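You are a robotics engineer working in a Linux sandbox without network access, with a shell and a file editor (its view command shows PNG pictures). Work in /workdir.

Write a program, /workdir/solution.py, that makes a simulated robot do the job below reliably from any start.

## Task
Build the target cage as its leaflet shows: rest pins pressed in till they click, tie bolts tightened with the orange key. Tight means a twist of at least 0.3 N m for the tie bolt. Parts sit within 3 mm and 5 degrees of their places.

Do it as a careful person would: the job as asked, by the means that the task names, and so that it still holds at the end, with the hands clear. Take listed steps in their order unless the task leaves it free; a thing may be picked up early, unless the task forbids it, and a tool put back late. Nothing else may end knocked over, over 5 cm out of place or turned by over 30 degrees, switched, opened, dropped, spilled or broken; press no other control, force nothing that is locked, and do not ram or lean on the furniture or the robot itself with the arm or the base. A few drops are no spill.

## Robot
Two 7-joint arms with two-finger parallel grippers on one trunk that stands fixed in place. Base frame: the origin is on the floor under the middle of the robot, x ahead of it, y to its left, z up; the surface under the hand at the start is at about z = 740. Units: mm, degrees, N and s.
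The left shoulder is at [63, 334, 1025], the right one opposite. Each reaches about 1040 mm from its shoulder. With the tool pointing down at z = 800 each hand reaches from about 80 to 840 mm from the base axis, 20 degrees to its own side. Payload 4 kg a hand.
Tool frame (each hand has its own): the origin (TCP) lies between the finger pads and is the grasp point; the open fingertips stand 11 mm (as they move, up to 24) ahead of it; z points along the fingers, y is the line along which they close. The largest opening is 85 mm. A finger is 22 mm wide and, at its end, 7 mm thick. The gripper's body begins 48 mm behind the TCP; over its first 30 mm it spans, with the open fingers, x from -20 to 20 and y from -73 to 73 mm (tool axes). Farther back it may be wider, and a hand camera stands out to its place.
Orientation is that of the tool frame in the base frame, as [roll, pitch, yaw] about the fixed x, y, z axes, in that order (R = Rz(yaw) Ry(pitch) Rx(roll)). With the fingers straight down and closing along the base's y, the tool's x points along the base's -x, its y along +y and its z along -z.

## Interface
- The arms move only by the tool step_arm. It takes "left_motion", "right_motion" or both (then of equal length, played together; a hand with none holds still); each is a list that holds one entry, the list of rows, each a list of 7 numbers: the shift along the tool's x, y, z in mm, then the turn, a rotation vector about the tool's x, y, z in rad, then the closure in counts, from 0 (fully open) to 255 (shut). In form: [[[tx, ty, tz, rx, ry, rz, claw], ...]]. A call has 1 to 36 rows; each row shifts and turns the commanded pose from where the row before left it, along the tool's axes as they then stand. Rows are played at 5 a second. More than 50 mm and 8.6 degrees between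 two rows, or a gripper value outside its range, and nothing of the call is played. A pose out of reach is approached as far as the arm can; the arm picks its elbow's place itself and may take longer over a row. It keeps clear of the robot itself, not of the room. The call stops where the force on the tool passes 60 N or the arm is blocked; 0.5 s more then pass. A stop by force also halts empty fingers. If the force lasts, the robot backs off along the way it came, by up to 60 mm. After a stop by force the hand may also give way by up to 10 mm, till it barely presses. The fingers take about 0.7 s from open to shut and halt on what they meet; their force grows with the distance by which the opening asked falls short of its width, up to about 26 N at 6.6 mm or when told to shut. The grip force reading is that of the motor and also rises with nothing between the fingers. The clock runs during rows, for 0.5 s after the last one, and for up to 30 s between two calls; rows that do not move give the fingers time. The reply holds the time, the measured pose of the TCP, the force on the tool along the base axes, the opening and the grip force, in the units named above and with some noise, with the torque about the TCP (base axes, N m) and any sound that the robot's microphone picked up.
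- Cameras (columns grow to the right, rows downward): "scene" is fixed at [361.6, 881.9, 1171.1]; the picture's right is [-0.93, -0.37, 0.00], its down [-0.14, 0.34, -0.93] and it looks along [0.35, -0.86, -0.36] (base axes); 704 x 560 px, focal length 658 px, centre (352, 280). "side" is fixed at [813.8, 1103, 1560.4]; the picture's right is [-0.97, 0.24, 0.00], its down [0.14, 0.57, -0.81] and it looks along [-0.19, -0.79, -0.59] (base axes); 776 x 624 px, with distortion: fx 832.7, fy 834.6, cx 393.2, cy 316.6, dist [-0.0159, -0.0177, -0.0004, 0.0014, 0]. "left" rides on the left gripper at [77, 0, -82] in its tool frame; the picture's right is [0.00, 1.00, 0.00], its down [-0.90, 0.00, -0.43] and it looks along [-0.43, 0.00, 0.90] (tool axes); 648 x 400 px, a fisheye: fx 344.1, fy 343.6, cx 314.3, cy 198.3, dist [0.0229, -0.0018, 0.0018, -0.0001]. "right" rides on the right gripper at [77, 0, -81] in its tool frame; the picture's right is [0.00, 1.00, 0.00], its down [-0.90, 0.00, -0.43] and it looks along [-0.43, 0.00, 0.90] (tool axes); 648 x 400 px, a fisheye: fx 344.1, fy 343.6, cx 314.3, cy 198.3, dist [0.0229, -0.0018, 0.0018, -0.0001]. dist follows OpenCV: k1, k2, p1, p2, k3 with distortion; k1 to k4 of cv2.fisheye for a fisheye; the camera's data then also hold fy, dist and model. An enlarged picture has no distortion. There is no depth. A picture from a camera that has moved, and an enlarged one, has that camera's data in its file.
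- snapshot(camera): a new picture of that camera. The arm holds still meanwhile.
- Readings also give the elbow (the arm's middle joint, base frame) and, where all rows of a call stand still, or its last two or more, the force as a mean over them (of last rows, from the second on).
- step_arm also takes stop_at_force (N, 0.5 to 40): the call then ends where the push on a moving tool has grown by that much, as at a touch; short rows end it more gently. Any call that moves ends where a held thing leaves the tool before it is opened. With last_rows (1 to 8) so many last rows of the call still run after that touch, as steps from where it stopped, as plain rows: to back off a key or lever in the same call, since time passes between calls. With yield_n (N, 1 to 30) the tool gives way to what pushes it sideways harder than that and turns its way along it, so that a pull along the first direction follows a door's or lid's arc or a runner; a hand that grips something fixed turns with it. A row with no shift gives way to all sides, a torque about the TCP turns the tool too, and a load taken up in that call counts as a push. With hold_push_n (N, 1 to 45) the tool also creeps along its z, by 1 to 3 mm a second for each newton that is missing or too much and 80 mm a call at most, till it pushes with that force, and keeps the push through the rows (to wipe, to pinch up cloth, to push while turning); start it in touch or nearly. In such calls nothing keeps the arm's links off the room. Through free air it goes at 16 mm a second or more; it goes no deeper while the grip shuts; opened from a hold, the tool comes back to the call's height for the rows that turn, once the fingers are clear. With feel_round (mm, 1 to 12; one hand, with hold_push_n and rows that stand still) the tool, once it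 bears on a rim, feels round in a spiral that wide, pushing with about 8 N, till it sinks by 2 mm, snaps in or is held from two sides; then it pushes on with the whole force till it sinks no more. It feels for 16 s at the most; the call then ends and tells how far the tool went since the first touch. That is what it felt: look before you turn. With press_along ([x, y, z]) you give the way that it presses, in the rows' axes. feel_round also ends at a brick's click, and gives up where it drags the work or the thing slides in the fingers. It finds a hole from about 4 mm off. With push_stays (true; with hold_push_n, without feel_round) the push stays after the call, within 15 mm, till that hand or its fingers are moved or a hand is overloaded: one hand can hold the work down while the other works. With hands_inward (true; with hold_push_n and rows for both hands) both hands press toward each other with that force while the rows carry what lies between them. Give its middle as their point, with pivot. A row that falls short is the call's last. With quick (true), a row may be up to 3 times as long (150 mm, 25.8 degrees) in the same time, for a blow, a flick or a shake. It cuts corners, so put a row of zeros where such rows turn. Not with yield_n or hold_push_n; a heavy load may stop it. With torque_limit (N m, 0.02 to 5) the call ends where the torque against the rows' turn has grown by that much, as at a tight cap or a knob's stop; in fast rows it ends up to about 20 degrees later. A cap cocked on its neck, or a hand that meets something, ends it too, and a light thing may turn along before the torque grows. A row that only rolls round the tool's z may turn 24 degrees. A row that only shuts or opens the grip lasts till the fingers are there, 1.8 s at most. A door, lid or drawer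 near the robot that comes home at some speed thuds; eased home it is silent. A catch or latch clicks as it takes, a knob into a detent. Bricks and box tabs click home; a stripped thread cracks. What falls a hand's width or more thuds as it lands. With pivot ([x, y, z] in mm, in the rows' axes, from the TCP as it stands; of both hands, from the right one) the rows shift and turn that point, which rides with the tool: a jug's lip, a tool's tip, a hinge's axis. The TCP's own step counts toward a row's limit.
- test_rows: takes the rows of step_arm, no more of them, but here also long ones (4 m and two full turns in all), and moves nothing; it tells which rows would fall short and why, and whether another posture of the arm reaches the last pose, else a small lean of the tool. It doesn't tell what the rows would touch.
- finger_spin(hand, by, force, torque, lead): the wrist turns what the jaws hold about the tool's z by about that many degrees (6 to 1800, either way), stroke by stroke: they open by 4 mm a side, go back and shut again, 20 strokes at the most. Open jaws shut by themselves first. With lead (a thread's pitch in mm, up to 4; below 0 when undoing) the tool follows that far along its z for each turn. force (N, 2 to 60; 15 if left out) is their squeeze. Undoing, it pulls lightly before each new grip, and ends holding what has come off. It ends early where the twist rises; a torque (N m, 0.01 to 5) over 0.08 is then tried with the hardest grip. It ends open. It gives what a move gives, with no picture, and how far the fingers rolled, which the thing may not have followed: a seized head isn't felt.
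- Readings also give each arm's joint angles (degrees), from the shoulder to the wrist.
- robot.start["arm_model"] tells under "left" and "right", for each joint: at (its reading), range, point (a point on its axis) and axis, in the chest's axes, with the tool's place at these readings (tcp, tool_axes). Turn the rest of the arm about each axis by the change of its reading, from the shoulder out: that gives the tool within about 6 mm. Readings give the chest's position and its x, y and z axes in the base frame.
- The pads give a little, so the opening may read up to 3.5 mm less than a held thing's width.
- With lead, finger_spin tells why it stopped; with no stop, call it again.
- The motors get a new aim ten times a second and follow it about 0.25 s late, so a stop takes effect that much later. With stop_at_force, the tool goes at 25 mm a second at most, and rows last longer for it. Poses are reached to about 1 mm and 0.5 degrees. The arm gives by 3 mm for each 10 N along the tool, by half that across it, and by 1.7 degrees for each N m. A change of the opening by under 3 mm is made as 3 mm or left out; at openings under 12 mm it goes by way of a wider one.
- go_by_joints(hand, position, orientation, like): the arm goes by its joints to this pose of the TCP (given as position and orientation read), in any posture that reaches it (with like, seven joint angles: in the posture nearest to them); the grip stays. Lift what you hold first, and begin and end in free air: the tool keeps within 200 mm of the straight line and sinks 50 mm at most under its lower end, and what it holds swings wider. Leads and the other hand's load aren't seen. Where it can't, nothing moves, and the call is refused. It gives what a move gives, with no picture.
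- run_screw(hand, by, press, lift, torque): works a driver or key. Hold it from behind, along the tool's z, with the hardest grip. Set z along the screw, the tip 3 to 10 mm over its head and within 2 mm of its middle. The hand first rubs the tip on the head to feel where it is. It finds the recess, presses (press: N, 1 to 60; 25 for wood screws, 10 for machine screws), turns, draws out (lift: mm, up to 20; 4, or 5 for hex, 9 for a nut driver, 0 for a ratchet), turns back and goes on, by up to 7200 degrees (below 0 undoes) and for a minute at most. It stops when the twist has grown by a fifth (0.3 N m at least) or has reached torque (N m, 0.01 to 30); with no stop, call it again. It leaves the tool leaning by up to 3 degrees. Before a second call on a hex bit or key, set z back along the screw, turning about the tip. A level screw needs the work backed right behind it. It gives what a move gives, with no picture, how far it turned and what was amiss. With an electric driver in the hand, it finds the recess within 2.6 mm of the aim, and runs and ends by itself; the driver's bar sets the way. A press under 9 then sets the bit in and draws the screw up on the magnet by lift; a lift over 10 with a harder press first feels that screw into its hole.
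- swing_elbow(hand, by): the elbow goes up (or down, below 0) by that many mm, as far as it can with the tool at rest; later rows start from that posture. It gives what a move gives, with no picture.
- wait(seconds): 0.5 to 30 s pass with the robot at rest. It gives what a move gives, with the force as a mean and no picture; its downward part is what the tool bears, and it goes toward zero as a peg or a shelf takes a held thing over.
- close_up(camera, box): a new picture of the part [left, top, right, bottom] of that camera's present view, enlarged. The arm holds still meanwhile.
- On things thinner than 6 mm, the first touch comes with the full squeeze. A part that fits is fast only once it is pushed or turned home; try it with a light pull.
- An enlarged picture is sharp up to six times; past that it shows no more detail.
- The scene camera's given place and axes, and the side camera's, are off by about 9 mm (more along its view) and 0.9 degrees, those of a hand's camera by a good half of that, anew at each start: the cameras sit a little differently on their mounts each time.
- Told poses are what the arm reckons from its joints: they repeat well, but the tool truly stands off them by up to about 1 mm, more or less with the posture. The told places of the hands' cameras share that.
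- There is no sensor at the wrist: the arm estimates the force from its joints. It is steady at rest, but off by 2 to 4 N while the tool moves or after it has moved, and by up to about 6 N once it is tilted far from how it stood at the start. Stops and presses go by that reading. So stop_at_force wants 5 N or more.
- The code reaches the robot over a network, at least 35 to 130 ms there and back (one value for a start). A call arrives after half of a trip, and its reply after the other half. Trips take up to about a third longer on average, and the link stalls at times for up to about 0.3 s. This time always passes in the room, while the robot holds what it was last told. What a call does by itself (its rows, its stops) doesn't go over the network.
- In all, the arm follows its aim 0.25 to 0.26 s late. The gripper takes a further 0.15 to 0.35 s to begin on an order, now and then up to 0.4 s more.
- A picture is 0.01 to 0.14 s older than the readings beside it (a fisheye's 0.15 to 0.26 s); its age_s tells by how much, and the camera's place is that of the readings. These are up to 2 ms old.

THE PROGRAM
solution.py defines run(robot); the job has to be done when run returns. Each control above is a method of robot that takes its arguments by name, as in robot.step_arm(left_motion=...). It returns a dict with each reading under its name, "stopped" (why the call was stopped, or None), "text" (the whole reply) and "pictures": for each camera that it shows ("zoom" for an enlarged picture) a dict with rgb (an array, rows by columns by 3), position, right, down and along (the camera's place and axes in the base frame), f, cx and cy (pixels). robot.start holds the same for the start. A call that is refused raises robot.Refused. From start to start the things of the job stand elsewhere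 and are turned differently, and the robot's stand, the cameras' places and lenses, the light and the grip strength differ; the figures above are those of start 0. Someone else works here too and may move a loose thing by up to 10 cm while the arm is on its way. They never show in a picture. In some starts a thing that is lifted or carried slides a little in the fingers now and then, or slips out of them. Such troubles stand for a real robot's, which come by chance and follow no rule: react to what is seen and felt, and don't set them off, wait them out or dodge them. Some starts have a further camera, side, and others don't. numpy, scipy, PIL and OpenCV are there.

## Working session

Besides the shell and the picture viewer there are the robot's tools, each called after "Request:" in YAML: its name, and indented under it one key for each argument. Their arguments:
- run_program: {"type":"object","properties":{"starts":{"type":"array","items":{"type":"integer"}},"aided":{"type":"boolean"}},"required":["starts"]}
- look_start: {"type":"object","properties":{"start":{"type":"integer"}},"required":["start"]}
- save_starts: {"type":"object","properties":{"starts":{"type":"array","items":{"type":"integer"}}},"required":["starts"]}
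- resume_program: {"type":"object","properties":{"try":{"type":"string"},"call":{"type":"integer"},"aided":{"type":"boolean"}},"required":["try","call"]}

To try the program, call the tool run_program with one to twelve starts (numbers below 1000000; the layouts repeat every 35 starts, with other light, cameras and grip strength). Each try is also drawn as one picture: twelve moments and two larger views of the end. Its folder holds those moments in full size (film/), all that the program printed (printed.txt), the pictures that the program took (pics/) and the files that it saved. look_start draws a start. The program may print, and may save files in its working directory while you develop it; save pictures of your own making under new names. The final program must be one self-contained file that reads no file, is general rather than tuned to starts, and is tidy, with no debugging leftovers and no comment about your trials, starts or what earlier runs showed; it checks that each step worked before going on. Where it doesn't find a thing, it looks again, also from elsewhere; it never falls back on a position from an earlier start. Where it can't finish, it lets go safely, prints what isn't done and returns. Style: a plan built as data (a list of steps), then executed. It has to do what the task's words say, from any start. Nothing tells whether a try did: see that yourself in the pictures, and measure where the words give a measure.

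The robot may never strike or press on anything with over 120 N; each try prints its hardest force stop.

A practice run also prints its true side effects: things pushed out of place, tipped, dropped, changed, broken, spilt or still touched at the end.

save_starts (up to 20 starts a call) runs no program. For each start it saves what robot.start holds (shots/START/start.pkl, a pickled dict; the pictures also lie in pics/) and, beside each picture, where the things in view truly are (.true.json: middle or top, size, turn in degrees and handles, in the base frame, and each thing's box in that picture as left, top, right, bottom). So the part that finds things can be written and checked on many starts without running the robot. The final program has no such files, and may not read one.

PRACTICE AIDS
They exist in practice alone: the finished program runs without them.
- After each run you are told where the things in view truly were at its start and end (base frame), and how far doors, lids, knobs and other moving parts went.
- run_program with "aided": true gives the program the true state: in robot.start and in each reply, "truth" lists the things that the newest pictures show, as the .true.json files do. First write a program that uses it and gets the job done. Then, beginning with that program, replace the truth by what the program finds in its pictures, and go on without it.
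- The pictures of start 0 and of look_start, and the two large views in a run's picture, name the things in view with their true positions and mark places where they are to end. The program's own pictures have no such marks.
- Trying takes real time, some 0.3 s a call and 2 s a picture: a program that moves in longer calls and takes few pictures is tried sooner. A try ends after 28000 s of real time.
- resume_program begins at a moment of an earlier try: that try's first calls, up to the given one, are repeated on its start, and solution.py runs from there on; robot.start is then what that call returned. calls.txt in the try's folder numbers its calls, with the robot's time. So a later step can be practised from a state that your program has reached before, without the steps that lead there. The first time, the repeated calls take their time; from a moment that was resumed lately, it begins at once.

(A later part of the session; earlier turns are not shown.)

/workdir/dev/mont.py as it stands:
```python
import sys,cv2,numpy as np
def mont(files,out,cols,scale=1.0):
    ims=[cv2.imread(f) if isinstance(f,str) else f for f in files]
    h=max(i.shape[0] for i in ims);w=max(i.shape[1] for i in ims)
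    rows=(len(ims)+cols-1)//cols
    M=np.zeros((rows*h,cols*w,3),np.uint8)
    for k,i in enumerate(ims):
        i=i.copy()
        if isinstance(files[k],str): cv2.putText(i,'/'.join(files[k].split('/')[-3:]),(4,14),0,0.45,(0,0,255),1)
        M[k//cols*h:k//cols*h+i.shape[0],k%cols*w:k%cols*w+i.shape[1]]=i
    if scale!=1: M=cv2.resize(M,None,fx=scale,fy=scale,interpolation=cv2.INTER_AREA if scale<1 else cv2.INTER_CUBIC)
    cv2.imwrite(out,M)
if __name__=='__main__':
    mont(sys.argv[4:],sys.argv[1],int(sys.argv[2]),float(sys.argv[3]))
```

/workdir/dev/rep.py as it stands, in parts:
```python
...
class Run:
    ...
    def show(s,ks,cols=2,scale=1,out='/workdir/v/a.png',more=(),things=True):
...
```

```bash
cd /workdir; cat src/l_tightening.py src/m_plan.py src/g_search.py
```

```text
# ---------------------------------------------------------------- tightening

KEY_TIP = np.array([0.0, 0.0, -KEY_LENGTH])
KEY_STRAIN = 0.72       # the most at which an arm can still turn the key plumb
THREAD_PITCH = 1.25


def key_strains(arm, tops):
    """How hard it is for the arm to hold the key plumb on bolt heads at these points."""
    tools = np.array([tool_pose(top + UP * (KEY_LENGTH + 14), azimuth(top - arm.shoulder)) for top in tops.reshape(-1, 3)])
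    return arm.strain(tools).reshape(tops.shape[:-1])


def free_shifts(bench):
    """The shifts by which the cage can slide in a straight line without meeting anything or leaving the table."""
    plate = bench.the(PLATE)
    relief, border = bench.relief(bench.family(plate)), ConvexHull(np.vstack(bench.ground)[:, :2]).equations
    lengths = np.arange(15.0, 300, 15)
    shifts = level(np.arange(0.0, 360, 8))[:, None] * lengths[:, None]
    points = carry(plate.pose, PLATE.shape.skin(9.0) * (1, 1, 0)) + shifts[:, :, None]
    heights = np.where(lengths[:, None] < 40, relief.height(points, 0), relief.height(points, 2)).max(-1)
    on_table = ((plate.pose[:3, 3] + shifts)[..., :2] @ border[:, :2].T + border[:, 2]).max(-1) < -30
    return shifts[np.logical_and.accumulate((heights < bench.table + 1) & on_table, axis=1)]


class Fitter(Builder):
    """Tightens the bolts; for that the cage may have to be slid nearer, and back again."""

    def key_takes(self, arm):
        """Ways for the arm to draw the key from the rack with the fingers plumb."""
        key = self.bench.the(KEY)
        places = [(key.holder, key.local)]
        return list(itertools.islice(moves(self.bench, [(arm, 0.0)], key, places, tilts=[0.0]), 4))

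    def key_is_home(self):
        return self.bench.the(KEY).holder is self.bench.the(RACK)

    def stow_key(self):
        key, places = self.bench.the(KEY), free_holes(self.bench, KEY)
        if self.active.load is key:
            return self.put(self.active, places)
        found = self.move_toward([key], places) or self.clear_round(key.pose[None, :3, 3], [key])
        if found is None:
            raise Trouble("there is no way to bring the key to the rack")
        return self.carry_out(*found)

    def slide_cage(self, goal):
        """Takes the cage by a bar and slides it over the table till the plate has this pose."""
        plate = self.bench.the(PLATE)
        start, twist = plate.pose, twist_between(plate.pose, goal)
        count = int(max(distance(start, goal) / 5, np.degrees(abs(twist[5])))) + 2
        steps = np.array([twisted(start, s * twist) @ inverse(start) for s in np.linspace(0, 1, count)])
        surroundings, options = self.relief(self.bench.family(plate)), []
        for bar in self.bench.all(LONG_BAR) + self.bench.all(SHORT_BAR):
            relief = self.relief([bar])
            for hold, take, _ in ways_to_take(bar.kind, bar.pose):
                tools = steps[np.linspace(0, count - 1, 7).astype(int)] @ take
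                room = room_cost(relief, take, hold.grip.width, TAKE_PLAY) + 3 * hold.grip.cost + 2 * (bar.kind is SHORT_BAR)
                if np.isfinite(room) and surroundings.gap(place_points(tools, hand_points(40)), 1).min() > 0:
                    options += [Move(cost + room + posture_costs(arm, tools, 50).max(), arm, bar, hold, take, None, tools[-1])
                                for arm, cost in self.arm_costs()]
        for move in sorted((move for move in options if np.isfinite(move.cost)), key=lambda move: move.cost)[:30]:
            arm, hover = move.arm, hover_over(move.thing.kind, move.thing.pose, move.take)
            self.call_on(arm)
            way = self.way_to(arm, hover, move.hold.grip.width + TAKE_PLAY)
            if way and not self.is_bad(move) and arm.can_follow([*way, *(steps[::6] @ move.take), raised(move.put, 50)]):
                break
        else:
            raise Trouble("there is no way to slide the cage")
        if DEBUG: DEBUG("slide", arm.name, move.thing.kind.name, move.hold.grip.point, move.hold.tilt, move.cost, twist[:2])
        if self.grasp(move):
            bar, before, arm.load = move.thing, arm.tool, None
            arm.glide([arm.aim]) if arm.play(list(steps @ arm.aim), stop_at_force=PUSH_LIMIT) else None
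            if DEBUG: DEBUG("slid", arm.force, arm.reading["stopped"], twist_between(arm.aim, arm.tool) * (1, 1, 1, 57.3, 57.3, 57.3))
            moved = arm.tool @ inverse(before) @ start
            plate.pose, arm.load = upright((*moved[:2, 3], start[2, 3]), yaw_of(moved)), bar
            self.focus = plate.pose[:3, 3]
            self.let_go(arm)
            view = arm.look()
            check_fixture(self.bench, plate, [view])
            self.study(arm, around(bar.kind, bar.pose), plate, None)

    def bring_near(self, bolt, arms):
        """Slides the cage to where one of the arms reaches this bolt, and as many of the other slack ones as may be."""
        plate, shifts = self.bench.the(PLATE), free_shifts(self.bench)
        tops = np.array([other.pose[:3, 3] for other in [bolt, *self.bench.all(BOLT)] if not other.tight])
        strains = np.array([key_strains(arm, tops + shifts[:, None]) for arm in arms]).reshape(-1, len(tops))
        costs = np.sum(5 * (strains > KEY_STRAIN - 0.08), 1) + 3 * np.minimum(strains, 1).max(1) ** 2
        costs = np.where(strains[:, 0] < KEY_STRAIN - 0.03, costs + np.tile(np.linalg.norm(shifts, axis=1), len(arms)) / 80, np.inf)
        if not np.isfinite(costs).any():
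            raise Trouble("the cage can't be slid to where the key reaches its bolts")
        self.slide_cage(shifted(plate.pose, shifts[np.argmin(costs) % len(shifts)]))

    def cage_is_home(self):
        return not differ(self.bench.the(PLATE).pose, self.home, 15, 8)

    def slide_cage_home(self):
        plate, shifts = self.bench.the(PLATE), free_shifts(self.bench)
        way = (self.home[:3, 3] - plate.pose[:3, 3]) * (1, 1, 0)
        misses = np.linalg.norm(shifts - way, axis=1)
        if len(shifts) and misses.min() > 22 < np.linalg.norm(way):
            way = shifts[np.argmin(misses)]
        self.slide_cage(upright(plate.pose[:3, 3] + way, yaw_of(self.home)))

    def is_tight(self, seat):
        bolt = self.bench.occupant(self.bench.the(PLATE), seat)
        return bolt is not None and bolt.tight

    def tighten(self, seat):
        """One more move toward having the bolt in this seat tight."""
        bolt, key = self.bench.occupant(self.bench.the(PLATE), seat), self.bench.the(KEY)
        top = bolt.pose[None, :3, 3]
        if self.active.load is key and key_strains(self.active, top)[0] < KEY_STRAIN:
            return self.turn_key(self.active, bolt)
        if not self.key_is_home():
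            return self.stow_key()
        takes = {arm: ways for arm in self.usable if (ways := self.key_takes(arm))}
        slack = np.array([other.pose[:3, 3] for other in self.bench.all(BOLT) if not other.tight])
        for arm in sorted(takes, key=lambda arm: np.minimum(key_strains(arm, slack), 2).sum()):
            if key_strains(arm, top)[0] < KEY_STRAIN - 0.02 and (move := next(filter(self.can_do, takes[arm]), None)):
                return self.take(move)
        return self.bring_near(bolt, list(takes))

    def set_key(self, arm, bolt):
        """Brings the key's tip just over the bolt's head. False if the key sits askew in the fingers."""
        def over(top, height):
            tool = tool_pose((0, 0, 0), azimuth(top - arm.shoulder))
            return shifted(tool, top + UP * height - carry(tool @ arm.held, KEY_TIP))

        self.focus = bolt.pose[:3, 3]
        sight = over(self.focus, 14)
        if distance(sight, arm.aim) < 25:
            arm.rise(max(0.0, sight[2, 3] - arm.aim[2, 3]))
            arm.glide(between(arm.aim, sight, 45, 8, arm.heading(arm.aim, present=True), arm.heading(sight)))
        else:
            self.go(arm, sight)
        points = np.vstack([around(KEY, arm.tool @ arm.held), self.focus + 20 * level(np.arange(0.0, 360, 45))])
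        views, seen = self.study(arm, points, bolt.holder, bolt)
        fit = fit_shape(BOLT.shape, seen @ bolt.local, views[:1], spread(1.5, 0.7, 0.5, 5), 3.0, self.bench.screens([bolt]))
        if DEBUG: DEBUG("bolt", fit.merit, fit.count, fit.pose[:3, 3] - (seen @ bolt.local)[:3, 3], "tip", carry(arm.held, KEY_TIP), off_plumb(arm.held))
        if np.linalg.norm(carry(arm.held, KEY_TIP)[:2]) > 4 or off_plumb(arm.held) > 4:
            return False
        arm.glide(between(arm.aim, over((fit.pose if fit.merit > 0.5 else seen @ bolt.local)[:3, 3], 5)))
        return True

    def turn_key(self, arm, bolt):
        if not self.set_key(arm, bolt):
            return self.stow_key()
        reply = arm.take_reading(self.robot.run_screw(hand=arm.name, by=1500, press=10, lift=5, torque=0.45), 1.0)
        if DEBUG: DEBUG("screw", reply["text"].replace("\n", " | "))
        if not arm.holds():
            raise Trouble("the key has left the fingers")
        sunk = reply.get("turned", 0) / 360 * THREAD_PITCH
        bolt.local = raised(bolt.local, -min(sunk, bolt.local[2, 3] - BOLT_SEATS[0][2, 3] + BOLT_TRAVEL))
        if reply["stopped"] and "no recess" not in reply["stopped"]:
            if DEBUG: DEBUG("ck")
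            bolt.tight = True
        arm.rise(12, 4)


# ---------------------------------------------------------------- the plan

@dataclass
class Step:
    title: str
    is_done: callable
    advance: callable       # one move toward being done
    moves_left: int = 16
    troubles_left: int = 5


def make_plan(fitter):
    """The leaflet's steps in their order; within each, the seats that are farthest from the robot come first."""
    def far_first(seats):
        return enumerate(sorted(seats, key=lambda seat: -np.linalg.norm((fitter.home @ seat)[:2, 3])), 1)

    bind = functools.partial
    plan = [Step(f"leaflet step {number}: {kind.name} {k} of {len(seats)}", bind(fitter.is_seated, kind, seat),
                 bind(fitter.install, kind, seat))
            for number, (kind, seats) in enumerate(CAGE, 2) for k, seat in far_first(seats)]
    plan += [Step(f"tighten tie bolt {k} of 4", bind(fitter.is_tight, seat), bind(fitter.tighten, seat))
             for k, seat in far_first(BOLT_SEATS)]
    return plan + [Step("put the key back", fitter.key_is_home, fitter.stow_key),
                   Step("slide the cage back", fitter.cage_is_home, fitter.slide_cage_home)]


def execute(fitter, plan):
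    """Always works on the first step that is not done, so that what comes undone is done again."""
    while step := next((step for step in plan if not step.is_done()), None):
        if not step.moves_left or not step.troubles_left:
            raise Trouble(f"{step.title} fails again and again")
        step.moves_left -= 1
        if DEBUG: DEBUG("step", step.title, fitter)
        try:
            step.advance()
        except Trouble as trouble:
            print(f"{step.title}: {trouble}")
            if DEBUG: DEBUG("trouble", trouble)
            step.troubles_left -= 1
            fitter.free_hand(fitter.active)
            fitter.look_again(fitter.focus)


def run(robot):
    fitter, plan = Fitter(robot), None
    try:
        fitter.survey()
        plan = make_plan(fitter)
        execute(fitter, plan)
    except Trouble as trouble:
        print(f"Giving up: {trouble}")
    fitter.withdraw()


# ---------------------------------------------------------------- finding things in pictures

SURE = 0.66
WORK_AREA = (330, 480)


def middle_of(kind, T):
    return carry(T, kind.shape.hull.mean(0))


def best_views(views, kind, T, screens):
    """The views that show the thing, the clearest first."""
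    points = carry(T, kind.shape.point[::max(1, len(kind.shape.point) // 30)]) + UP
    clearness = []
    for view in views:
        shown = view.inside(view.project(points), 5)
        for body in [*screens, *view.screens] if shown.any() else ():
            shown &= ~hidden(*body, view.eye, points, 0)
        clearness.append((shown.mean() > 0.3) * shown.mean() ** 2 * view.focal[0] / np.linalg.norm(points[0] - view.eye))
    return [views[k] for k in np.argsort(clearness)[::-1] if clearness[k]]


def recognise(kind, guesses, views, screens, prior, reach, shape=None):
    """The best fit from any of the guesses: tried on two views, finished on three."""
    views, shape = best_views(views, kind, guesses[0], screens)[:3], shape or kind.shape
    if not views:
        return Fit(guesses[0])
    fits = [fit_apart(shape, guess, views[:2], prior, reach, screens) for guess in guesses]
    most = max(fit.count for fit in fits) + 1
    best = max(fits, key=lambda fit: fit.merit + 0.4 * fit.count / most)
    return best if best.merit < 0.5 or len(views) < 2 else fit_apart(shape, best.pose, views, prior, 2.5, screens)


def make_out(kind, guess, views, screens):
    """The fit of a part that is about a finger's width from the guess, and may be turned or lean."""
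    clear = best_views(views, kind, guess, screens)[:4]
    sights = np.array([view.eye - guess[:3, 3] for view in clear])
    if not clear or angle_between(sights, sights[0]).max() < 12:
        return Fit(guess)
    rough = fit_shape(kind.shape, guess, clear, spread(8, 5, 10, 20), 10.0, screens, rough=True)
    if rough.support < 0.5:
        return Fit(guess)
    return recognise(kind, [rough.pose @ double for double in kind.doubles], clear, screens, spread(3, 3, 5, 10), 3.0)


def assembly(kind, contents):
    """One shape for a thing and the (kind, pose) pairs that sit in it."""
    shape = Shape().add(kind.shape, np.eye(4))
    for other, local in contents:
        shape.add(other.shape, local)
    return shape.done()


def find_fixture(bench, kind, views, frame, halves, yaws, contents=(), slack=1.0):
    """Where a thing that lies flat on the table is; None if the views don't show it. slack widens all doubts."""
    base = pose((0, 0, bench.table - kind.shape.hull[:, 2].min()))
    signs = [(channel, sign, base @ local) for k, local in [(kind, np.eye(4)), *contents] for channel, sign in k.signs]
    screens = bench.screens(without=bench.family(bench.the(kind)))
    chart = Chart(views, frame, halves, [body for body in screens if body[0] is not LEAFLET.shape], 3.0)
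    prior = spread(8, 2 * slack, 0.3 * slack, 5)
    for _, T in chart.peaks(signs, yaws, 3):
        guesses = [T @ base @ turn("z", angle) for angle in (0, -3, 3)]
        fit = recognise(kind, guesses, views, screens, prior, 6.0, assembly(kind, contents))
        if fit.merit > 0.6:
            return upright((*fit.pose[:2, 3], base[2, 3]), yaw_of(fit.pose))
    return None


def overlaps(kind, T, things):
    """Whether the core of a part at T lies inside one of the things."""
    core = carry(T, 0.6 * kind.shape.corners[0] + 0.4 * kind.shape.middles[0])
    core = np.vstack([core, core.mean(0)])
    return any(np.mean((carry(inverse(thing.pose), core) @ planes[:, :3].T + planes[:, 3]).max(1) < 0) > 0.2
               for thing in things for planes in thing.kind.shape.solids)


def find_parts(bench, kind, views, frame, halves, thorough):
    """Adds parts of this kind that the views show and the bench lacks; thorough also tries odd places and attitudes."""
    chart = Chart(views, frame, halves, [thing.body for thing in bench.parts() + bench.all(RACK) * (not thorough)])
    bars = {round(thing.pose[2, 3] + BAR_HEIGHT / 2 - bench.table) for thing in bench.cage() if thing.kind is LONG_BAR}
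    levels = (0, PLATE_THICKNESS, RACK_THICKNESS, *bars) if thorough else (0,)
    trials = [(attitude, z) for attitude in kind.attitudes for z in levels]
    trials += [(attitude, 0) for attitude in kind.odd_attitudes if thorough]
    candidates = []
    for attitude, z in trials:
        rest = kind.resting(attitude, bench.table + z)
        radius = max(np.linalg.norm(carry(rest, sign.hull)[:, :2], axis=1).max() for _, sign in kind.signs)
        yaws = np.arange(0, 360 if lean(attitude) % 90 or kind is BOLT else 180, 400 / radius)
        signs = [(channel, sign, rest) for channel, sign in kind.signs]
        candidates += [(score, T @ rest) for score, T in chart.peaks(signs, yaws, 10 + 2 * bench.missing(kind))]
    failures = 0
    for score, T in sorted(candidates, key=lambda candidate: -candidate[0]):
        if not bench.missing(kind) or score < 0.15 or failures > 40:
            break
        if overlaps(kind, T, bench.parts() + bench.all(LEAFLET)):
            continue
        fit = make_out(kind, T, views, bench.screens())
        if DEBUG: DEBUG(kind, score, T, fit)
        sunk = bench.table - carry(fit.pose, kind.shape.hull)[:, 2].min()
        if fit.merit > SURE and sunk < 4 and not overlaps(kind, fit.pose, bench.things):
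            bench.add(kind, standing(fit.pose))
        else:
            failures += 1


def find_in_holes(bench, holder, views):
    """Adds the missing parts that sit in the holder."""
    for kind, local in holder.kind.holes:
        T = holder.pose @ local
        if bench.missing(kind) and not overlaps(kind, T, bench.parts()):
            guesses = [T @ turn("z", angle) for angle in (range(0, 180, 30) if kind in (POST, KEY) else [0])]
            fit = recognise(kind, guesses, views, bench.screens(), spread(2, 1.5, 2, 15), 3.0)
            if DEBUG: DEBUG(kind, 0, T, fit)
            if fit.merit > SURE - (0.05 if holder.kind is PLATE else 0.15) and distance(fit.pose, T) < 8 and abs(fit.pose[2, 3] - T[2, 3]) < 4.5:
                bench.add(kind, local if kind is PIN else inverse(holder.pose) @ fit.pose, holder)


def standing(T):
    """T made plumb, if it nearly is."""
    return aligned(T, UP * np.sign(T[2, 2])) if off_plumb(T) < 5 else T


def rests_on(upper, lower):
    """Whether one part of the cage is stacked over the other."""
    low, high = (carry(thing.local, thing.kind.shape.hull) for thing in (lower, upper))
    return high[:, 2].max() > low[:, 2].max() + 5 and np.all(low.min(0)[:2] < high.max(0)[:2]) and \
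        np.all(high.min(0)[:2] < low.max(0)[:2])


def check_fixture(bench, thing, views):
    """Follows a fixture that was moved; False if the views should show it and don't."""
    kind, contents = thing.kind, bench.contents(thing)
    screens = bench.screens(without=bench.family(thing))
    if len(best_views(views, kind, thing.pose, screens)) < min(2, len(views)):
        return True
    fit = recognise(kind, [thing.pose], views, screens, spread(3, 1, 0.2, 2), 4.0, assembly(kind, contents))
    found = upright((*fit.pose[:2, 3], thing.pose[2, 3]), yaw_of(fit.pose))
    if fit.merit < 0.6:
        found = find_fixture(bench, kind, views, thing.pose, (280, 280), yaw_of(thing.pose) + np.arange(-45, 46, 3), contents)
    if found is not None:
        thing.pose = found
    return found is not None


def review(bench, views, frame, thorough):
    """Brings the bench up to date with the views: follows what was moved, forgets what is gone, adds what is missing."""
    for kind, heading in ((PLATE, 0), (RACK, 0), (LEAFLET, -90), (STAND, 0)):
        if bench.the(kind):
            check_fixture(bench, bench.the(kind), views)
            continue
        yaws = yaw_of(frame) + heading + (np.arange(-180, 180, 3) if thorough else np.arange(-42, 43, 3))
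        T = find_fixture(bench, kind, views, frame, WORK_AREA, yaws, kind.holes if kind is RACK else ())
        if T is not None:
            bench.add(kind, T)
    confirmed = []
    for thing in sorted(bench.parts(), key=lambda thing: -thing.pose[2, 3]):
        screens = bench.screens([thing])
        covered = thing.seated and (thing.kind is PIN or any(rests_on(other, thing) for other in confirmed))
        if not covered and len(best_views(views, thing.kind, thing.pose, screens)) > 1:
            fit = recognise(thing.kind, [thing.pose], views, screens, spread(2, 1.5, 2, 8), 3.0)
            if DEBUG: DEBUG("check", thing.kind.name, thing.pose[:3, 3], fit.merit, distance(fit.pose, thing.pose))
            if fit.merit < SURE - 0.12 or distance(fit.pose, thing.pose) > 5:
                bench.things.remove(thing)
                continue
        confirmed += [thing] * thing.seated
    for holder in bench.all(RACK) + bench.all(STAND) + bench.all(PLATE):
        find_in_holes(bench, holder, views)
    for kind, care in itertools.product(PARTS, (False, True)[:1 + thorough]):
        if bench.missing(kind):
            find_parts(bench, kind, views, frame, WORK_AREA, care)
```

Request:
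run_program:
  starts: [1,24,3,0]

```text
start 1: the program ran to its end; ended at 214 s after 150 calls; force stops 0; side effects: none; picture: runs/018_start1/film.png
truly, at the start (base frame, mm): cage base plate middle [715.0, 14.0, 747.0], turned -90.0 degrees; hexagon post middle [561.0, 127.0, 770.0], turned -83.0 degrees; hexagon post middle [560.0, 16.0, 770.0], turned 142.0 degrees; hexagon post middle [477.0, 246.0, 770.0], turned 73.0 degrees; hexagon post middle [419.0, -66.0, 770.0], turned 8.0 degrees; hexagon post middle [539.0, 295.0, 770.0], turned -53.0 degrees; hexagon post middle [831.0, 260.0, 770.0], turned 93.0 degrees; hexagon post middle [485.0, 293.0, 770.0], turned 73.0 degrees; hexagon post middle [438.0, 158.0, 770.0], turned 154.0 degrees; long cage bar middle [460.0, 20.0, 748.0], turned -90.0 degrees; short cage bar middle [459.0, -156.0, 748.0], turned -81.0 degrees; long cage bar middle [512.0, 55.0, 748.0], turned -92.0 degrees; short cage bar middle [627.0, 48.0, 748.0], turned -85.0 degrees; tie bolt middle [687.0, -197.0, 814.0], turned -90.0 degrees; tie bolt middle [687.0, -261.0, 814.0], turned -90.0 degrees; tie bolt middle [747.0, -197.0, 814.0], turned -90.0 degrees
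truly, at the end (base frame, mm): cage base plate middle [715.0, 14.0, 747.0], turned -90.0 degrees; hexagon post middle [561.0, 127.0, 770.0], turned -83.0 degrees; hexagon post middle [560.0, 16.0, 770.0], turned 142.0 degrees; hexagon post middle [477.0, 246.0, 770.0], turned 73.0 degrees; hexagon post middle [419.0, -66.0, 770.0], turned 8.0 degrees; hexagon post middle [539.0, 295.0, 770.0], turned -53.0 degrees; hexagon post middle [831.0, 260.0, 770.0], turned 93.0 degrees; hexagon post middle [485.0, 293.0, 770.0], turned 73.0 degrees; hexagon post middle [438.0, 158.0, 770.0], turned 154.0 degrees; long cage bar middle [460.0, 20.0, 748.0], turned -90.0 degrees; short cage bar middle [459.0, -156.0, 748.0], turned -81.0 degrees; long cage bar middle [512.0, 55.0, 748.0], turned -92.0 degrees; short cage bar middle [627.0, 48.0, 748.0], turned -85.0 degrees; tie bolt middle [687.0, -197.0, 814.0], turned -90.0 degrees; tie bolt middle [687.0, -261.0, 814.0], turned -90.0 degrees; tie bolt middle [747.0, -197.0, 814.0], turned -90.0 degrees
leaflet step 2: rest pin 1 of 3: the rest pin is not where it was put
leaflet step 2: rest pin 1 of 3: the rest pin is not where it was
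leaflet step 2: rest pin 1 of 3: the rest pin is not where it was
[ 305|  53|t214|c150|v42] GIVE UP dev stop
[ 305|  53|t214|c150|v42] end

start 24: the program ran to its end; ended at 445 s after 318 calls; force stops 0; side effects: tc post2 is still touched; picture: runs/018_start24/film.png
truly, at the start (base frame, mm): cage base plate middle [711.0, 55.0, 747.0], turned -89.0 degrees; hexagon post middle [622.0, 187.0, 770.0], turned -6.0 degrees; hexagon post middle [690.0, 188.0, 770.0], turned -179.0 degrees; hexagon post middle [529.0, 335.0, 770.0], turned 134.0 degrees; hexagon post middle [846.0, 358.0, 770.0], turned 135.0 degrees; hexagon post middle [842.0, 258.0, 751.0], turned -72.0 degrees; hexagon post middle [817.0, -28.0, 770.0], turned 16.0 degrees; hexagon post middle [756.0, 180.0, 756.0], turned -1.0 degrees; hexagon post middle [684.0, 352.0, 751.0], turned -37.0 degrees; long cage bar middle [511.0, 44.0, 748.0], turned -91.0 degrees; short cage bar middle [626.0, 2.0, 748.0], turned -90.0 degrees; long cage bar middle [569.0, 23.0, 748.0], turned -81.0 degrees; short cage bar middle [504.0, 205.0, 748.0], turned 2.0 degrees; tie bolt middle [651.0, -121.0, 814.0], turned -87.0 degrees; tie bolt middle [655.0, -185.0, 814.0], turned -87.0 degrees; tie bolt middle [711.0, -117.0, 814.0], turned -87.0 degrees
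truly, at the end (base frame, mm): cage base plate middle [711.0, 55.0, 747.0], turned -89.0 degrees; hexagon post middle [622.0, 187.0, 770.0], turned -6.0 degrees; hexagon post middle [690.0, 188.0, 770.0], turned -179.0 degrees; hexagon post middle [747.0, 135.0, 797.0], turned 151.0 degrees; hexagon post middle [846.0, 358.0, 770.0], turned 135.0 degrees; hexagon post middle [842.0, 258.0, 751.0], turned -72.0 degrees; hexagon post middle [817.0, -28.0, 770.0], turned 16.0 degrees; hexagon post middle [756.0, 180.0, 756.0], turned -1.0 degrees; hexagon post middle [684.0, 352.0, 751.0], turned -37.0 degrees; long cage bar middle [511.0, 44.0, 748.0], turned -91.0 degrees; short cage bar middle [626.0, 2.0, 748.0], turned -90.0 degrees; long cage bar middle [569.0, 23.0, 748.0], turned -81.0 degrees; short cage bar middle [504.0, 205.0, 748.0], turned 2.0 degrees; tie bolt middle [651.0, -121.0, 814.0], turned -87.0 degrees; tie bolt middle [655.0, -185.0, 814.0], turned -87.0 degrees; tie bolt middle [711.0, -117.0, 814.0], turned -87.0 degrees
leaflet step 3: post 1 of 4: the plate is not where it was
leaflet step 3: post 1 of 4: the plate is not where it was
leaflet step 3: post 1 of 4: the plate is not where it was
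[ 718|  73|t444|c318|v75] GIVE UP dev stop
[ 718|  73|t444|c318|v75] end

start 3: the program ran to its end; ended at 222 s after 114 calls; force stops 0; side effects: none; picture: runs/018_start3/film.png
truly, at the start (base frame, mm): cage base plate middle [693.0, 63.0, 747.0], turned -85.0 degrees; hexagon post middle [480.0, 272.0, 770.0], turned -131.0 degrees; hexagon post middle [436.0, -65.0, 770.0], turned 34.0 degrees; hexagon post middle [666.0, 199.0, 770.0], turned -88.0 degrees; hexagon post middle [524.0, 180.0, 770.0], turned 128.0 degrees; hexagon post middle [467.0, 213.0, 770.0], turned 169.0 degrees; hexagon post middle [777.0, 228.0, 760.0], turned -90.0 degrees; hexagon post middle [540.0, 354.0, 760.0], turned -32.0 degrees; hexagon post middle [799.0, 367.0, 770.0], turned 95.0 degrees; long cage bar middle [459.0, 78.0, 748.0], turned -89.0 degrees; short cage bar middle [579.0, -19.0, 748.0], turned -101.0 degrees; long cage bar middle [526.0, 34.0, 748.0], turned -87.0 degrees; short cage bar middle [577.0, 98.0, 748.0], turned -95.0 degrees; tie bolt middle [644.0, -126.0, 814.0], turned -83.0 degrees; tie bolt middle [652.0, -190.0, 814.0], turned -83.0 degrees; tie bolt middle [704.0, -119.0, 814.0], turned -83.0 degrees
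truly, at the end (base frame, mm): cage base plate middle [693.0, 63.0, 747.0], turned -85.0 degrees; hexagon post middle [480.0, 272.0, 770.0], turned -131.0 degrees; hexagon post middle [436.0, -65.0, 770.0], turned 34.0 degrees; hexagon post middle [666.0, 199.0, 770.0], turned -88.0 degrees; hexagon post middle [524.0, 180.0, 770.0], turned 128.0 degrees; hexagon post middle [467.0, 213.0, 770.0], turned 169.0 degrees; hexagon post middle [777.0, 228.0, 760.0], turned -90.0 degrees; hexagon post middle [540.0, 354.0, 760.0], turned -32.0 degrees; hexagon post middle [799.0, 367.0, 770.0], turned 95.0 degrees; long cage bar middle [459.0, 78.0, 748.0], turned -89.0 degrees; short cage bar middle [579.0, -19.0, 748.0], turned -101.0 degrees; long cage bar middle [526.0, 34.0, 748.0], turned -87.0 degrees; short cage bar middle [577.0, 98.0, 748.0], turned -95.0 degrees; tie bolt middle [644.0, -126.0, 814.0], turned -83.0 degrees; tie bolt middle [652.0, -190.0, 814.0], turned -83.0 degrees; tie bolt middle [704.0, -119.0, 814.0], turned -83.0 degrees
[ 347| 117|t222|c114|v29] GIVE UP not to be found: post
[ 347| 117|t222|c114|v29] end

start 0: the program ran to its end; ended at 478 s after 315 calls; force stops 0; side effects: none; picture: runs/018_start0/film.png
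truly, at the start (base frame, mm): cage base plate middle [682.0, 91.0, 747.0], turned -93.0 degrees; hexagon post middle [519.0, 254.0, 770.0], turned 64.0 degrees; hexagon post middle [672.0, 238.0, 770.0], turned -144.0 degrees; hexagon post middle [497.0, 368.0, 770.0], turned 132.0 degrees; hexagon post middle [565.0, 256.0, 751.0], turned -15.0 degrees; hexagon post middle [754.0, 235.0, 751.0], turned 163.0 degrees; hexagon post middle [473.0, 304.0, 770.0], turned 91.0 degrees; hexagon post middle [884.0, 370.0, 770.0], turned -4.0 degrees; hexagon post middle [811.0, 442.0, 770.0], turned -180.0 degrees; long cage bar middle [451.0, 137.0, 748.0], turned -102.0 degrees; short cage bar middle [583.0, 69.0, 748.0], turned -96.0 degrees; long cage bar middle [522.0, 128.0, 748.0], turned -95.0 degrees; short cage bar middle [591.0, 193.0, 748.0], turned -94.0 degrees; tie bolt middle [616.0, -59.0, 814.0], turned -89.0 degrees; tie bolt middle [618.0, -123.0, 814.0], turned -89.0 degrees; tie bolt middle [676.0, -57.0, 814.0], turned -89.0 degrees
truly, at the end (base frame, mm): cage base plate middle [682.0, 90.0, 747.0], turned -93.0 degrees; hexagon post middle [519.0, 254.0, 770.0], turned 64.0 degrees; hexagon post middle [722.0, 168.0, 776.0], turned 148.0 degrees; hexagon post middle [497.0, 368.0, 770.0], turned 132.0 degrees; hexagon post middle [563.0, 309.0, 765.0], turned -105.0 degrees; hexagon post middle [754.0, 235.0, 751.0], turned 163.0 degrees; hexagon post middle [473.0, 304.0, 770.0], turned 91.0 degrees; hexagon post middle [884.0, 370.0, 770.0], turned -4.0 degrees; hexagon post middle [694.0, 22.0, 765.0], turned 45.0 degrees; long cage bar middle [451.0, 137.0, 748.0], turned -102.0 degrees; short cage bar middle [583.0, 69.0, 748.0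], turned -96.0 degrees; long cage bar middle [522.0, 128.0, 748.0], turned -95.0 degrees; short cage bar middle [591.0, 193.0, 748.0], turned -94.0 degrees; tie bolt middle [616.0, -59.0, 814.0], turned -89.0 degrees; tie bolt middle [618.0, -123.0, 814.0], turned -89.0 degrees; tie bolt middle [676.0, -57.0, 814.0], turned -89.0 degrees
leaflet step 3: post 2 of 4: the post is not where it was put
leaflet step 3: post 2 of 4: the post is not where it was put
leaflet step 3: post 2 of 4: the post is not where it was
[ 775| 163|t478|c315|v72] GIVE UP dev stop
[ 775| 163|t478|c315|v72] end
```

```bash
cd /workdir; for s in 1 24 0; do echo == $s; cut -c1-210 runs/018_start$s/log.txt | grep -v test_rows | sed 's/^\[ *[0-9]*| *[0-9]*|/[/' | tail -n 50; done; echo == 3; cut -c1-200 runs/018_start3/log.txt | tail
```

```text
== 1
[t25|c17|v4] seat right [-0.4, 2.3, -2.3] [0.45, -0.09, -0.12] plate [714.1, 14.8, 754.1] -90.1 0.09 off [0.0, 0.0, 0.0] [0.3, 0.5, 0.8, 0.4, 0.4]
[t44|c34|v9] seat left [2.9, 0.7, 0.2] [-0.04, 0.43, 0.01] plate [715.0, 13.2, 755.1] -90.7 0.05 off [0.0, 0.0, 0.0] [0.4, 0.6, 0.4, 0.3, 0.3]
[t81|c66|v19] review 10 False {}
[t106|c77|v22] seat right [-0.1, 0.2, 0.1] [0.04, 0.03, -0.04] plate [714.4, 14.9, 754.4] -90.0 0.08 off [0.0, 0.0, 0.0] [0.3, 0.6, 0.5]
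[t122|c88|v25] seat left [0.8, -0.3, 0.5] [-0.06, -0.11, -0.17] plate [713.8, 14.9, 753.2] -90.6 0.02 off [-0.9, 1.6, -1.0] [0.7, 0.5, 0.3]
[t122|c88|v25] STEP leaflet step 2: rest pin 1 of 3
[t127|c92|v26] take rest pin left 20.0 0.81 62 [-0.51, 0.43, 0.05, -0.53, -0.38, 0.19]
[t132|c95|v26] grip 14.7 [-1.28, 0.61, -0.65]
[t137|c99|v27] load rest pin 0.68 73 [-5.64, 0.04, 4.89, -0.01, 5.46, -0.0]
[t137|c100|v28] holder plate 0.99 184 [-0.11, 0.5, 0.19] -90.57 0.03
[t139|c102|v29] load rest pin 0.68 71 [-4.17, 0.03, 5.57, 0.02, 1.01, 0.01]
[t139|c103|v30] holder plate 0.98 221 [0.11, -0.07, 0.11] -90.58 0.02
[t148|c108|v30] lower (0, 0) 10.0 -2.64 -5.04 [4.72, -2.56] [-1.7, -1.8, 17.3] 
[t152|c113|v32] holder plate 0.99 229 [-0.03, 0.06, 0.05] -90.56 0.04
[t152|c113|v32] inspect rest pin 0.02 10 [-0.0, 0.18, 0.01, 0.4, -0.0, 0.0]
[t152|c113|v32] TROUBLE the rest pin is not where it was put
[t167|c128|v36] review 4 False {'rest pin': 1}
[t167|c128|v36] review 4 True {}
[t167|c128|v36] STEP leaflet step 2: rest pin 1 of 3
[t184|c132|v37] take rest pin left 25.0 0.44 58 [0.37, -0.06, 0.01, -0.04, -0.08, 1.34]
[t184|c132|v37] TROUBLE the rest pin is not where it was
[t198|c146|v41] review 4 False {'rest pin': 1}
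[t198|c146|v41] review 4 True {}
[t198|c146|v41] STEP leaflet step 2: rest pin 1 of 3
[t214|c150|v42] take rest pin left 25.0 0.44 62 [-0.69, -0.45, 0.01, 0.01, 0.02, 0.17]
[t214|c150|v42] TROUBLE the rest pin is not where it was
[t214|c150|v42] GIVE UP dev stop
[t214|c150|v42] end
== 24
[t241|c183|v47] lower (1.2, 0) 7.0 3.01 2.71 [-0.22, -0.26] [-3.3, 3.5, 15.9] 
[t247|c186|v47] lower (-1.2, 0) 7.0 2.91 2.61 [0.06, -0.36] [-3.8, 2.6, 15.2] 
[t252|c189|v47] lower (0, 1.2) 7.0 2.91 2.71 [0.22, -0.4] [-2.7, 2.1, 16.1] 
[t258|c192|v47] lower (0, -1.2) 7.0 2.71 2.51 [-0.08, -0.02] [-4.7, 2.6, 16.9] 
[t261|c196|v48] load post 0.77 60 [1.2, -0.01, 0.7, -0.09, 3.55, -0.03]
[t261|c197|v49] holder post stand 0.76 109 [0.35, -0.03, 0.33] -0.08 0.07
[t264|c200|v50] load post 0.79 63 [-0.06, 0.02, 0.05, -0.0, -0.05, 0.01]
[t264|c201|v51] holder post stand 0.65 98 [-0.03, 0.01, 0.25] -0.1 0.05
[t270|c204|v51] lower (0, 0) 7.0 2.71 2.51 [-0.17, 0.18] [-4.8, 2.3, 15.5] 
[t275|c207|v51] lower (1.2, 0) 7.0 2.91 2.71 [-0.0, 0.28] [-2.9, 1.8, 13.0] 
[t281|c210|v51] lower (-1.2, 0) 7.0 2.91 2.71 [0.17, -0.12] [-4.1, 2.1, 15.2] 
[t286|c213|v51] lower (0, 1.2) 7.0 2.81 2.61 [0.13, -0.06] [-3.7, 1.6, 14.5] 
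[t292|c216|v51] lower (0, -1.2) 7.0 2.71 2.51 [0.23, 0.12] [-3.7, 1.6, 17.2] 
[t296|c220|v52] load post 0.77 60 [-1.05, 0.01, -0.87, 0.01, -3.56, 0.01]
[t296|c221|v53] holder post stand 0.64 110 [0.39, -0.45, 0.49] -0.04 0.07
[t298|c224|v54] load post 0.77 60 [0.02, 0.01, 0.05, 0.01, 0.05, 0.0]
[t298|c225|v55] holder post stand 0.73 105 [0.1, 0.38, 0.31] -0.04 0.06
[t305|c228|v55] lower (0, 0) 7.0 2.83 2.53 [0.42, -0.01] [-2.7, 3.2, 15.9] 
[t310|c231|v55] lower (1.2, 0) 7.0 3.13 2.83 [-0.62, -0.71] [-5.8, 1.8, 16.0] 
[t315|c234|v55] lower (-1.2, 0) 7.0 2.83 2.53 [0.26, -0.11] [-3.0, 2.7, 17.1] 
[t321|c237|v55] lower (0, 1.2) 7.0 3.13 2.83 [-0.18, 0.05] [-3.4, 1.3, 17.4] 
[t327|c240|v55] lower (0, -1.2) 7.0 2.83 2.63 [-0.28, -0.67] [-3.3, 2.8, 15.5] 
[t332|c245|v56] load post 0.8 64 [-0.0, 0.01, -0.06, -0.0, -0.03, 0.0]
[t335|c247|v56] lower (0, 0) 0.0 -3.21 -3.21 [-1.21, 0.45] [-1.7, 1.6, 1.1] 
[t339|c251|v57] inspect post 0.13 22 [0.31, 0.06, -0.1, -1.1, -1.02, 0.15]
[t353|c268|v61] check post [690.7, 187.31, 769.76] 0.64 0.32
[t353|c268|v61] review 4 False {'post': 1}
[t353|c268|v61] check post [690.7, 187.31, 769.76] 0.64 0.32
[t353|c268|v61] review 4 True {}
[t353|c268|v61] STEP leaflet step 3: post 1 of 4
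[t376|c272|v62] take post left 20.0 0.7 85 [-0.47, -0.46, 0.05, -0.09, -0.18, -0.13]
[t383|c275|v62] grip 22.0 [0.16, -0.75, -0.25]
[t387|c279|v63] load post 0.49 62 [4.52, 0.08, -5.55, 0.16, -1.31, 0.09]
[t387|c280|v64] holder plate 0.49 225 [-0.45, 0.53, 0.06] -89.46 0.03
[t387|c280|v64] TROUBLE the plate is not where it was
[t398|c284|v65] load post 0.48 61 [4.55, 0.07, -5.49, 0.14, -1.09, 0.08]
[t398|c285|v66] holder post stand 0.75 120 [-0.0, -0.11, 0.54] -0.05 0.11
[t410|c288|v66] lower (0, 0) 7.0 1.97 1.87 [0.47, 0.74] [-4.2, 2.5, 15.5] 
[t414|c293|v68] holder post stand 0.75 108 [0.16, 0.06, 0.29] 0.03 0.06
[t414|c293|v68] inspect post 0.72 89 [-0.08, 0.55, 1.61, -0.24, -0.12, 0.12]
[t426|c306|v72] check post [690.7, 187.31, 769.76] 0.6 1.0
[t426|c306|v72] review 4 False {}
[t426|c306|v72] STEP leaflet step 3: post 1 of 4
[t433|c310|v73] take post left 20.0 0.72 87 [-0.43, 0.13, 0.42, 0.17, -0.19, -0.1]
[t439|c313|v73] grip 22.0 [-0.05, -0.26, -0.35]
[t444|c317|v74] load post 0.78 59 [-6.3, 0.06, 4.33, 0.11, -3.97, 0.03]
[t444|c318|v75] holder plate 0.54 288 [-0.25, 0.1, 0.19] -89.49 0.05
[t444|c318|v75] TROUBLE the plate is not where it was
[t444|c318|v75] GIVE UP dev stop
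[t444|c318|v75] end
== 0
[t273|c158|v41] holder plate 0.76 251 [0.2, -0.24, 0.21] -92.42 0.02
[t273|c158|v41] inspect rest pin 0.97 105 [0.33, -0.07, 0.09, -0.2, -0.32, 1.35]
[t273|c158|v41] STEP leaflet step 2: rest pin 3 of 3
[t277|c162|v42] take rest pin left 15.0 0.71 66 [-0.63, -1.43, 0.03, -0.15, 0.09, 0.97]
[t283|c165|v42] grip 14.7 [0.07, -0.05, 0.54]
[t288|c169|v43] load rest pin 0.72 75 [-0.07, 0.11, -0.02, -0.17, -0.69, -0.05]
[t288|c170|v44] holder plate 0.68 281 [-0.56, 0.17, -0.1] -92.59 0.09
[t296|c173|v44]   ! step_arm snap None
[t296|c173|v44] lower (0, 0) 10.0 5.86 0.36 [0.49, 0.22] [-1.0, 3.9, 13.4] snap
[t299|c178|v46] holder plate 0.7 331 [0.12, 0.08, 0.14] -92.64 0.08
[t299|c178|v46] inspect rest pin 0.74 72 [-0.02, -0.63, 0.05, 0.49, -0.46, 0.94]
[t299|c178|v46] STEP leaflet step 3: post 1 of 4
[t304|c182|v47] take post left 15.0 0.83 119 [-0.68, -1.96, 0.45, -0.08, 0.41, 1.89]
[t310|c185|v47] grip 22.1 [0.12, -0.56, 1.01]
[t315|c189|v48] load post 0.4 56 [5.08, 0.11, -5.39, 0.18, -0.79, 0.06]
[t315|c190|v49] holder plate 0.72 399 [0.58, -0.78, 0.18] -92.51 0.04
[t325|c192|v49] lower (0, 0) 7.0 7.82 7.82 [0.34, -0.29] [1.8, 1.5, 2.8] 
[t328|c194|v49] lower (1.2, 0) 7.0 7.62 7.62 [-0.27, 0.55] [1.0, 0.7, 3.1] 
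[t332|c196|v49] lower (-1.2, 0) 7.0 0.92 0.92 [1.36, 0.46] [4.0, 2.2, 7.7] 
[t335|c201|v51] holder plate 0.65 377 [-0.03, -0.14, 0.09] -92.47 0.04
[t335|c201|v51] inspect post 0.64 102 [-0.03, 0.23, 0.15, 0.02, -0.12, 0.63]
[t335|c201|v51] STEP leaflet step 3: post 2 of 4
[t340|c205|v52] take post left 25.0 0.74 75 [1.03, -1.46, -0.55, 0.93, 0.72, 2.04]
[t346|c208|v52] grip 22.1 [-0.61, -0.04, -0.98]
[t352|c212|v53] load post 0.62 51 [-6.67, 0.04, 3.27, 0.1, -6.87, -0.0]
[t352|c213|v54] holder plate 0.66 79 [-1.19, 0.55, 0.06] -92.68 0.01
[t354|c215|v55] load post 0.69 56 [-4.18, 0.04, 5.39, 0.36, 1.31, 0.12]
[t354|c216|v56] holder plate 0.9 47 [0.01, -0.31, 0.0] -92.62 0.0
[t357|c218|v57] load post 0.73 58 [0.17, 0.01, -0.23, 0.15, -0.05, -0.02]
[t357|c219|v58] holder plate 0.9 53 [-0.22, -0.09, -0.01] -92.55 0.02
[t361|c221|v58] lower (0, 0) 7.0 -3.89 -3.89 [0.37, 0.26] [2.9, -0.1, 3.5] 
[t365|c226|v60] holder plate 0.88 104 [0.2, -0.09, -0.09] -92.6 0.02
[t365|c226|v60] inspect post 0.01 8 [0.14, 0.07, -0.05, -0.37, 0.35, -0.47]
[t365|c226|v60] TROUBLE the post is not where it was put
[t378|c241|v64] review 4 False {}
[t378|c241|v64] STEP leaflet step 3: post 2 of 4
[t416|c284|v65] take post left -15.0 0.85 179 [1.21, -1.04, -0.05, 2.05, 0.17, 0.31]
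[t421|c287|v65] grip 25.2 [-0.11, -0.39, -0.5]
[t427|c291|v66] load post 0.46 56 [-0.28, 0.08, -0.06, 0.05, 0.02, 0.12]
[t436|c293|v66] lower (0, 0) 0.0 2.06 2.06 [-0.09, -0.29] [1.7, 0.2, 2.3] 
[t440|c297|v67] inspect post 0.27 60 [-0.35, -0.52, 0.52, -0.02, 0.14, -3.12]
[t440|c297|v67] TROUBLE the post is not where it was put
[t454|c311|v71] check post [694.34, 21.11, 761.51] 0.4 0.28
[t454|c311|v71] review 4 False {'post': 2}
[t454|c311|v71] review 4 True {}
[t454|c311|v71] STEP leaflet step 3: post 2 of 4
[t478|c315|v72] take post left 50.0 0.04 12 [-0.21, 0.17, -0.01, 20.92, -21.44, -1.74]
[t478|c315|v72] TROUBLE the post is not where it was
[t478|c315|v72] GIVE UP dev stop
[t478|c315|v72] end
== 3
[  66|   6|t49|c45|v11]   test_rows: left hand would fall short: row 5, 6, 7 (row 5: joint 7 at its end (1 is at the shoulder); short by 6.0 mm and 1.0 degrees; anothe
[  91|   7|t68|c59|v14]   test_rows: left hand would fall short: row 14, 15 (row 14: joint 6, 7 at its end (1 is at the shoulder); short by 3.0 mm and 4.0 degrees; ano
[ 139|  23|t88|c76|v19] review 10 False {'post': 2}
[ 158|  41|t88|c76|v19] review 10 True {'post': 2}
[ 213|  59|t134|c87|v22] review 13 True {'post': 2}
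[ 257|  77|t164|c98|v25] review 16 True {'post': 1}
[ 308|  97|t196|c109|v28] review 19 True {'post': 1}
[ 347| 117|t222|c114|v29] review 20 True {'post': 1}
[ 347| 117|t222|c114|v29] GIVE UP not to be found: post
[ 347| 117|t222|c114|v29] end
```

```bash
cd /workdir; cat dev/rep.py; sed -n 1,62p src/c_vision.py
```

```text
from tools import *
import lay
OFFLINE=1
load(globals(),'zz'); exec(open('/workdir/dev/hook.py').read())
import json,types,time
from PIL import Image
def pic(f):
    d=json.load(open(f[:-4]+'.json')); d['rgb']=np.array(Image.open(f).convert('RGB')); return d
class Run:
    def __init__(s,d,name='bench.pkl'):
        s.d=sorted(glob.glob(f'/workdir/runs/{d}'+('' if 'start' in d else '*')))[0]; s.n=int(s.d.split('start')[1])
        s.L=restore(s.d+'/'+name,None,Fitter); s.b=s.L.bench; s.arms={a.name:a for a in s.L.arms}
        st=[f for f in (s.d+'/bench.pkl',) if os.path.exists(f)]
        if st and name!='bench.pkl': restore(st[0],None,Lookout)
        s.views=list(_ST['views'])
        fs=[f for f in sorted(glob.glob(s.d+'/pics/*.png'),key=lambda f:int(os.path.basename(f).split('_')[0])) if not os.path.basename(f).startswith('000')]
        s.files=[None]*(len(s.views)-len(fs))+fs
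    def view(s,k):
        name,cam,tool,op,c=s.views[k]; p=pic(s.files[k]); v=View(p,cam,[(hand_shape(round(op)),tool)]); v.rgb=p['rgb']; v.tool=tool; v.arm=s.arms[name]; return v
    def show(s,ks,cols=2,scale=1,out='/workdir/v/a.png',more=(),things=True):
        ims=[]
        for k in ks:
            v=s.view(k); im=np.ascontiguousarray(v.rgb[...,::-1])
            for t in s.b.things*things:
                if t.kind is not UNSEEN: im=overlay(v,[t.body],s.b.screens([t]),im=im)
            if more: im=overlay(v,more,im=im)
            cv2.putText(im,str(k),(5,25),0,.8,(255,0,255),2); ims.append(im)
        mont(ims,out,cols,scale)
    def table(s):
        for t in s.b.things: print('%-10s'%t.kind.name,t.pose[:3,3].round(1),'yaw %.0f lean %.0f'%(yaw_of(t.pose),lean(t.pose)),t.holder.kind.name if t.holder else '')
# ---------------------------------------------------------------- pictures, and fitting shapes to them

def told_pose(picture):
    u, _, v = np.linalg.svd(np.array([picture["right"], picture["down"], picture["along"]]).T)
    return pose(picture["position"], u @ v)


class View:
    """A picture, the pose of its camera (axes: right, down, along) and the (shape, pose) pairs that block its sight."""

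    def __init__(self, picture, camera=None, screens=()):
        self.pose = told_pose(picture) if camera is None else camera
        self.screens = list(screens)
        self.focal = np.array([picture["f"], picture.get("fy", picture["f"])])
        self.centre = np.array([picture["cx"], picture["cy"]])
        self.lens = picture["dist"] if picture.get("model") == "fisheye" else None
        self.size = np.array(picture["rgb"].shape[1::-1])
        red, green, blue = cv2.split(cv2.GaussianBlur(picture["rgb"].astype(np.float32), (0, 0), 0.7))
        self.channels = [(red + green + blue) / 3, 200 * (red - blue) / (red + blue + 40)]

    def cues(self):
        """From 0 to 1 in each pixel: how much darker, and how much warmer in colour, it is than its surroundings."""
        window = np.ones((int(0.2 * self.focal[0]),) * 2, np.uint8)
        grey, warm = self.channels
        ground = cv2.blur(cv2.morphologyEx(grey, cv2.MORPH_CLOSE, window), (9, 9))
        return [np.clip((0.75 - grey / (ground + 1)) / 0.25, 0, 1), np.clip((warm - np.median(warm) - 20) / 40, 0, 1)]

    def silhouettes(self):
        return [150 - 50 * self.cues[GREY], 50 * self.cues[WARM]]

    def open_pixels(self, screens=()):
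        """1 where none of the screens is in the picture."""
        mask = np.ones(self.size[::-1], np.float32)
        for shape, T in self.screens + list(screens):
            for corners in shape.corners:
                points = carry(T, corners)
                if (carry(inverse(self.pose), points)[:, 2] > 5).all():
                    outline = cv2.convexHull(self.project(points).round().astype(np.int32))
                    cv2.fillConvexPoly(mask, outline, 0.0)
        return cv2.erode(mask, np.ones((5, 5), np.uint8))

    @property
    def eye(self):
        return self.pose[:3, 3]

    def project(self, points):
        q = carry(inverse(self.pose), points)
        if self.lens is None:
            return self.centre + self.focal * q[..., :2] / np.maximum(q[..., 2:], 1e-3)
        angle = np.arctan2(np.linalg.norm(q[..., :2], axis=-1), q[..., 2])
        bent = angle * np.polyval(np.r_[self.lens[::-1], 1], angle ** 2)
        return self.centre + self.focal * unit(q[..., :2]) * bent[..., None]

    def rays(self, pixels):
        flat = (np.asarray(pixels, float) - self.centre) / self.focal
        if self.lens is None:
            return unit(np.concatenate([flat, np.ones_like(flat[..., :1])], -1)) @ self.pose[:3, :3].T
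        angle = bent = np.linalg.norm(flat, axis=-1, keepdims=True)
        for _ in range(5):
            angle = bent / np.polyval(np.r_[self.lens[::-1], 1], angle ** 2)
```

```bash
cd /workdir/dev; cat tools.py; cat > t12.py <<'E'
from rep import *
r=Run(sys.argv[1]); ks=[int(k) for k in sys.argv[2].split(',')]
r.show(ks,int(sys.argv[3]) if len(sys.argv)>3 else 2,float(sys.argv[4]) if len(sys.argv)>4 else 1,things=False)
E
python3 t12.py 018_start1 26,27,29,31,32,37 3 0.7
```

```text
import glob,pickle,sys,os
import numpy as np, cv2
sys.path.insert(0,'/workdir/dev')
from mont import mont
np.set_printoptions(precision=2,suppress=True,linewidth=170)
def load(g,upto='z'):
    src=''.join(open(f).read() for f in sorted(glob.glob('/workdir/src/*.py')) if os.path.basename(f)[0]<=upto)
    open('/tmp/_all.py','w').write(src)
    exec(compile(src,'/tmp/_all.py','exec'),g)
    g.update(overlay=lambda *a,**k:overlay(g,*a,**k),groups=lambda *a,**k:groups(g,*a,**k))
def pk(f): return pickle.load(open(f,'rb'))
def overlay(g,view,items,screens=(),scale=1,im=None):
    if im is None:
        im=np.ascontiguousarray(view.rgb[...,::-1].astype(np.uint8))
        if scale!=1: im=cv2.resize(im,None,fx=scale,fy=scale,interpolation=cv2.INTER_CUBIC)
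    for shape,T in items:
        idx=g['visible_edges'](shape,T,view,[*screens,*view.screens])
        if len(idx)<1: continue
        m=g['match_edges'](shape,T,view,idx,.6); e,_=g['misfit'](shape,T,m)
        uv=(view.project(g['carry'](T,shape.point[idx]))+.5)*scale-.5
        for p,ok in zip(uv,m.found&(abs(e)<max(.3,1.2*m.pixel))):
            cv2.circle(im,(int(p[0]*16),int(p[1]*16)),18,(0,255,0) if ok else (0,0,255),-1,cv2.LINE_AA,4)
    return im
def groups(g,shape,T,view,reach=.8,screens=()):
    idx=g['visible_edges'](shape,T,view,screens); m=g['match_edges'](shape,T,view,idx,reach); e,_=g['misfit'](shape,T,m)
    out={}
    for k in np.unique(shape.group[idx]):
        s=(shape.group[idx]==k)&m.found
        if s.sum()>3: out[int(k)]=(round(float(-np.median(e[s])),2),int(s.sum()))
    return out
```

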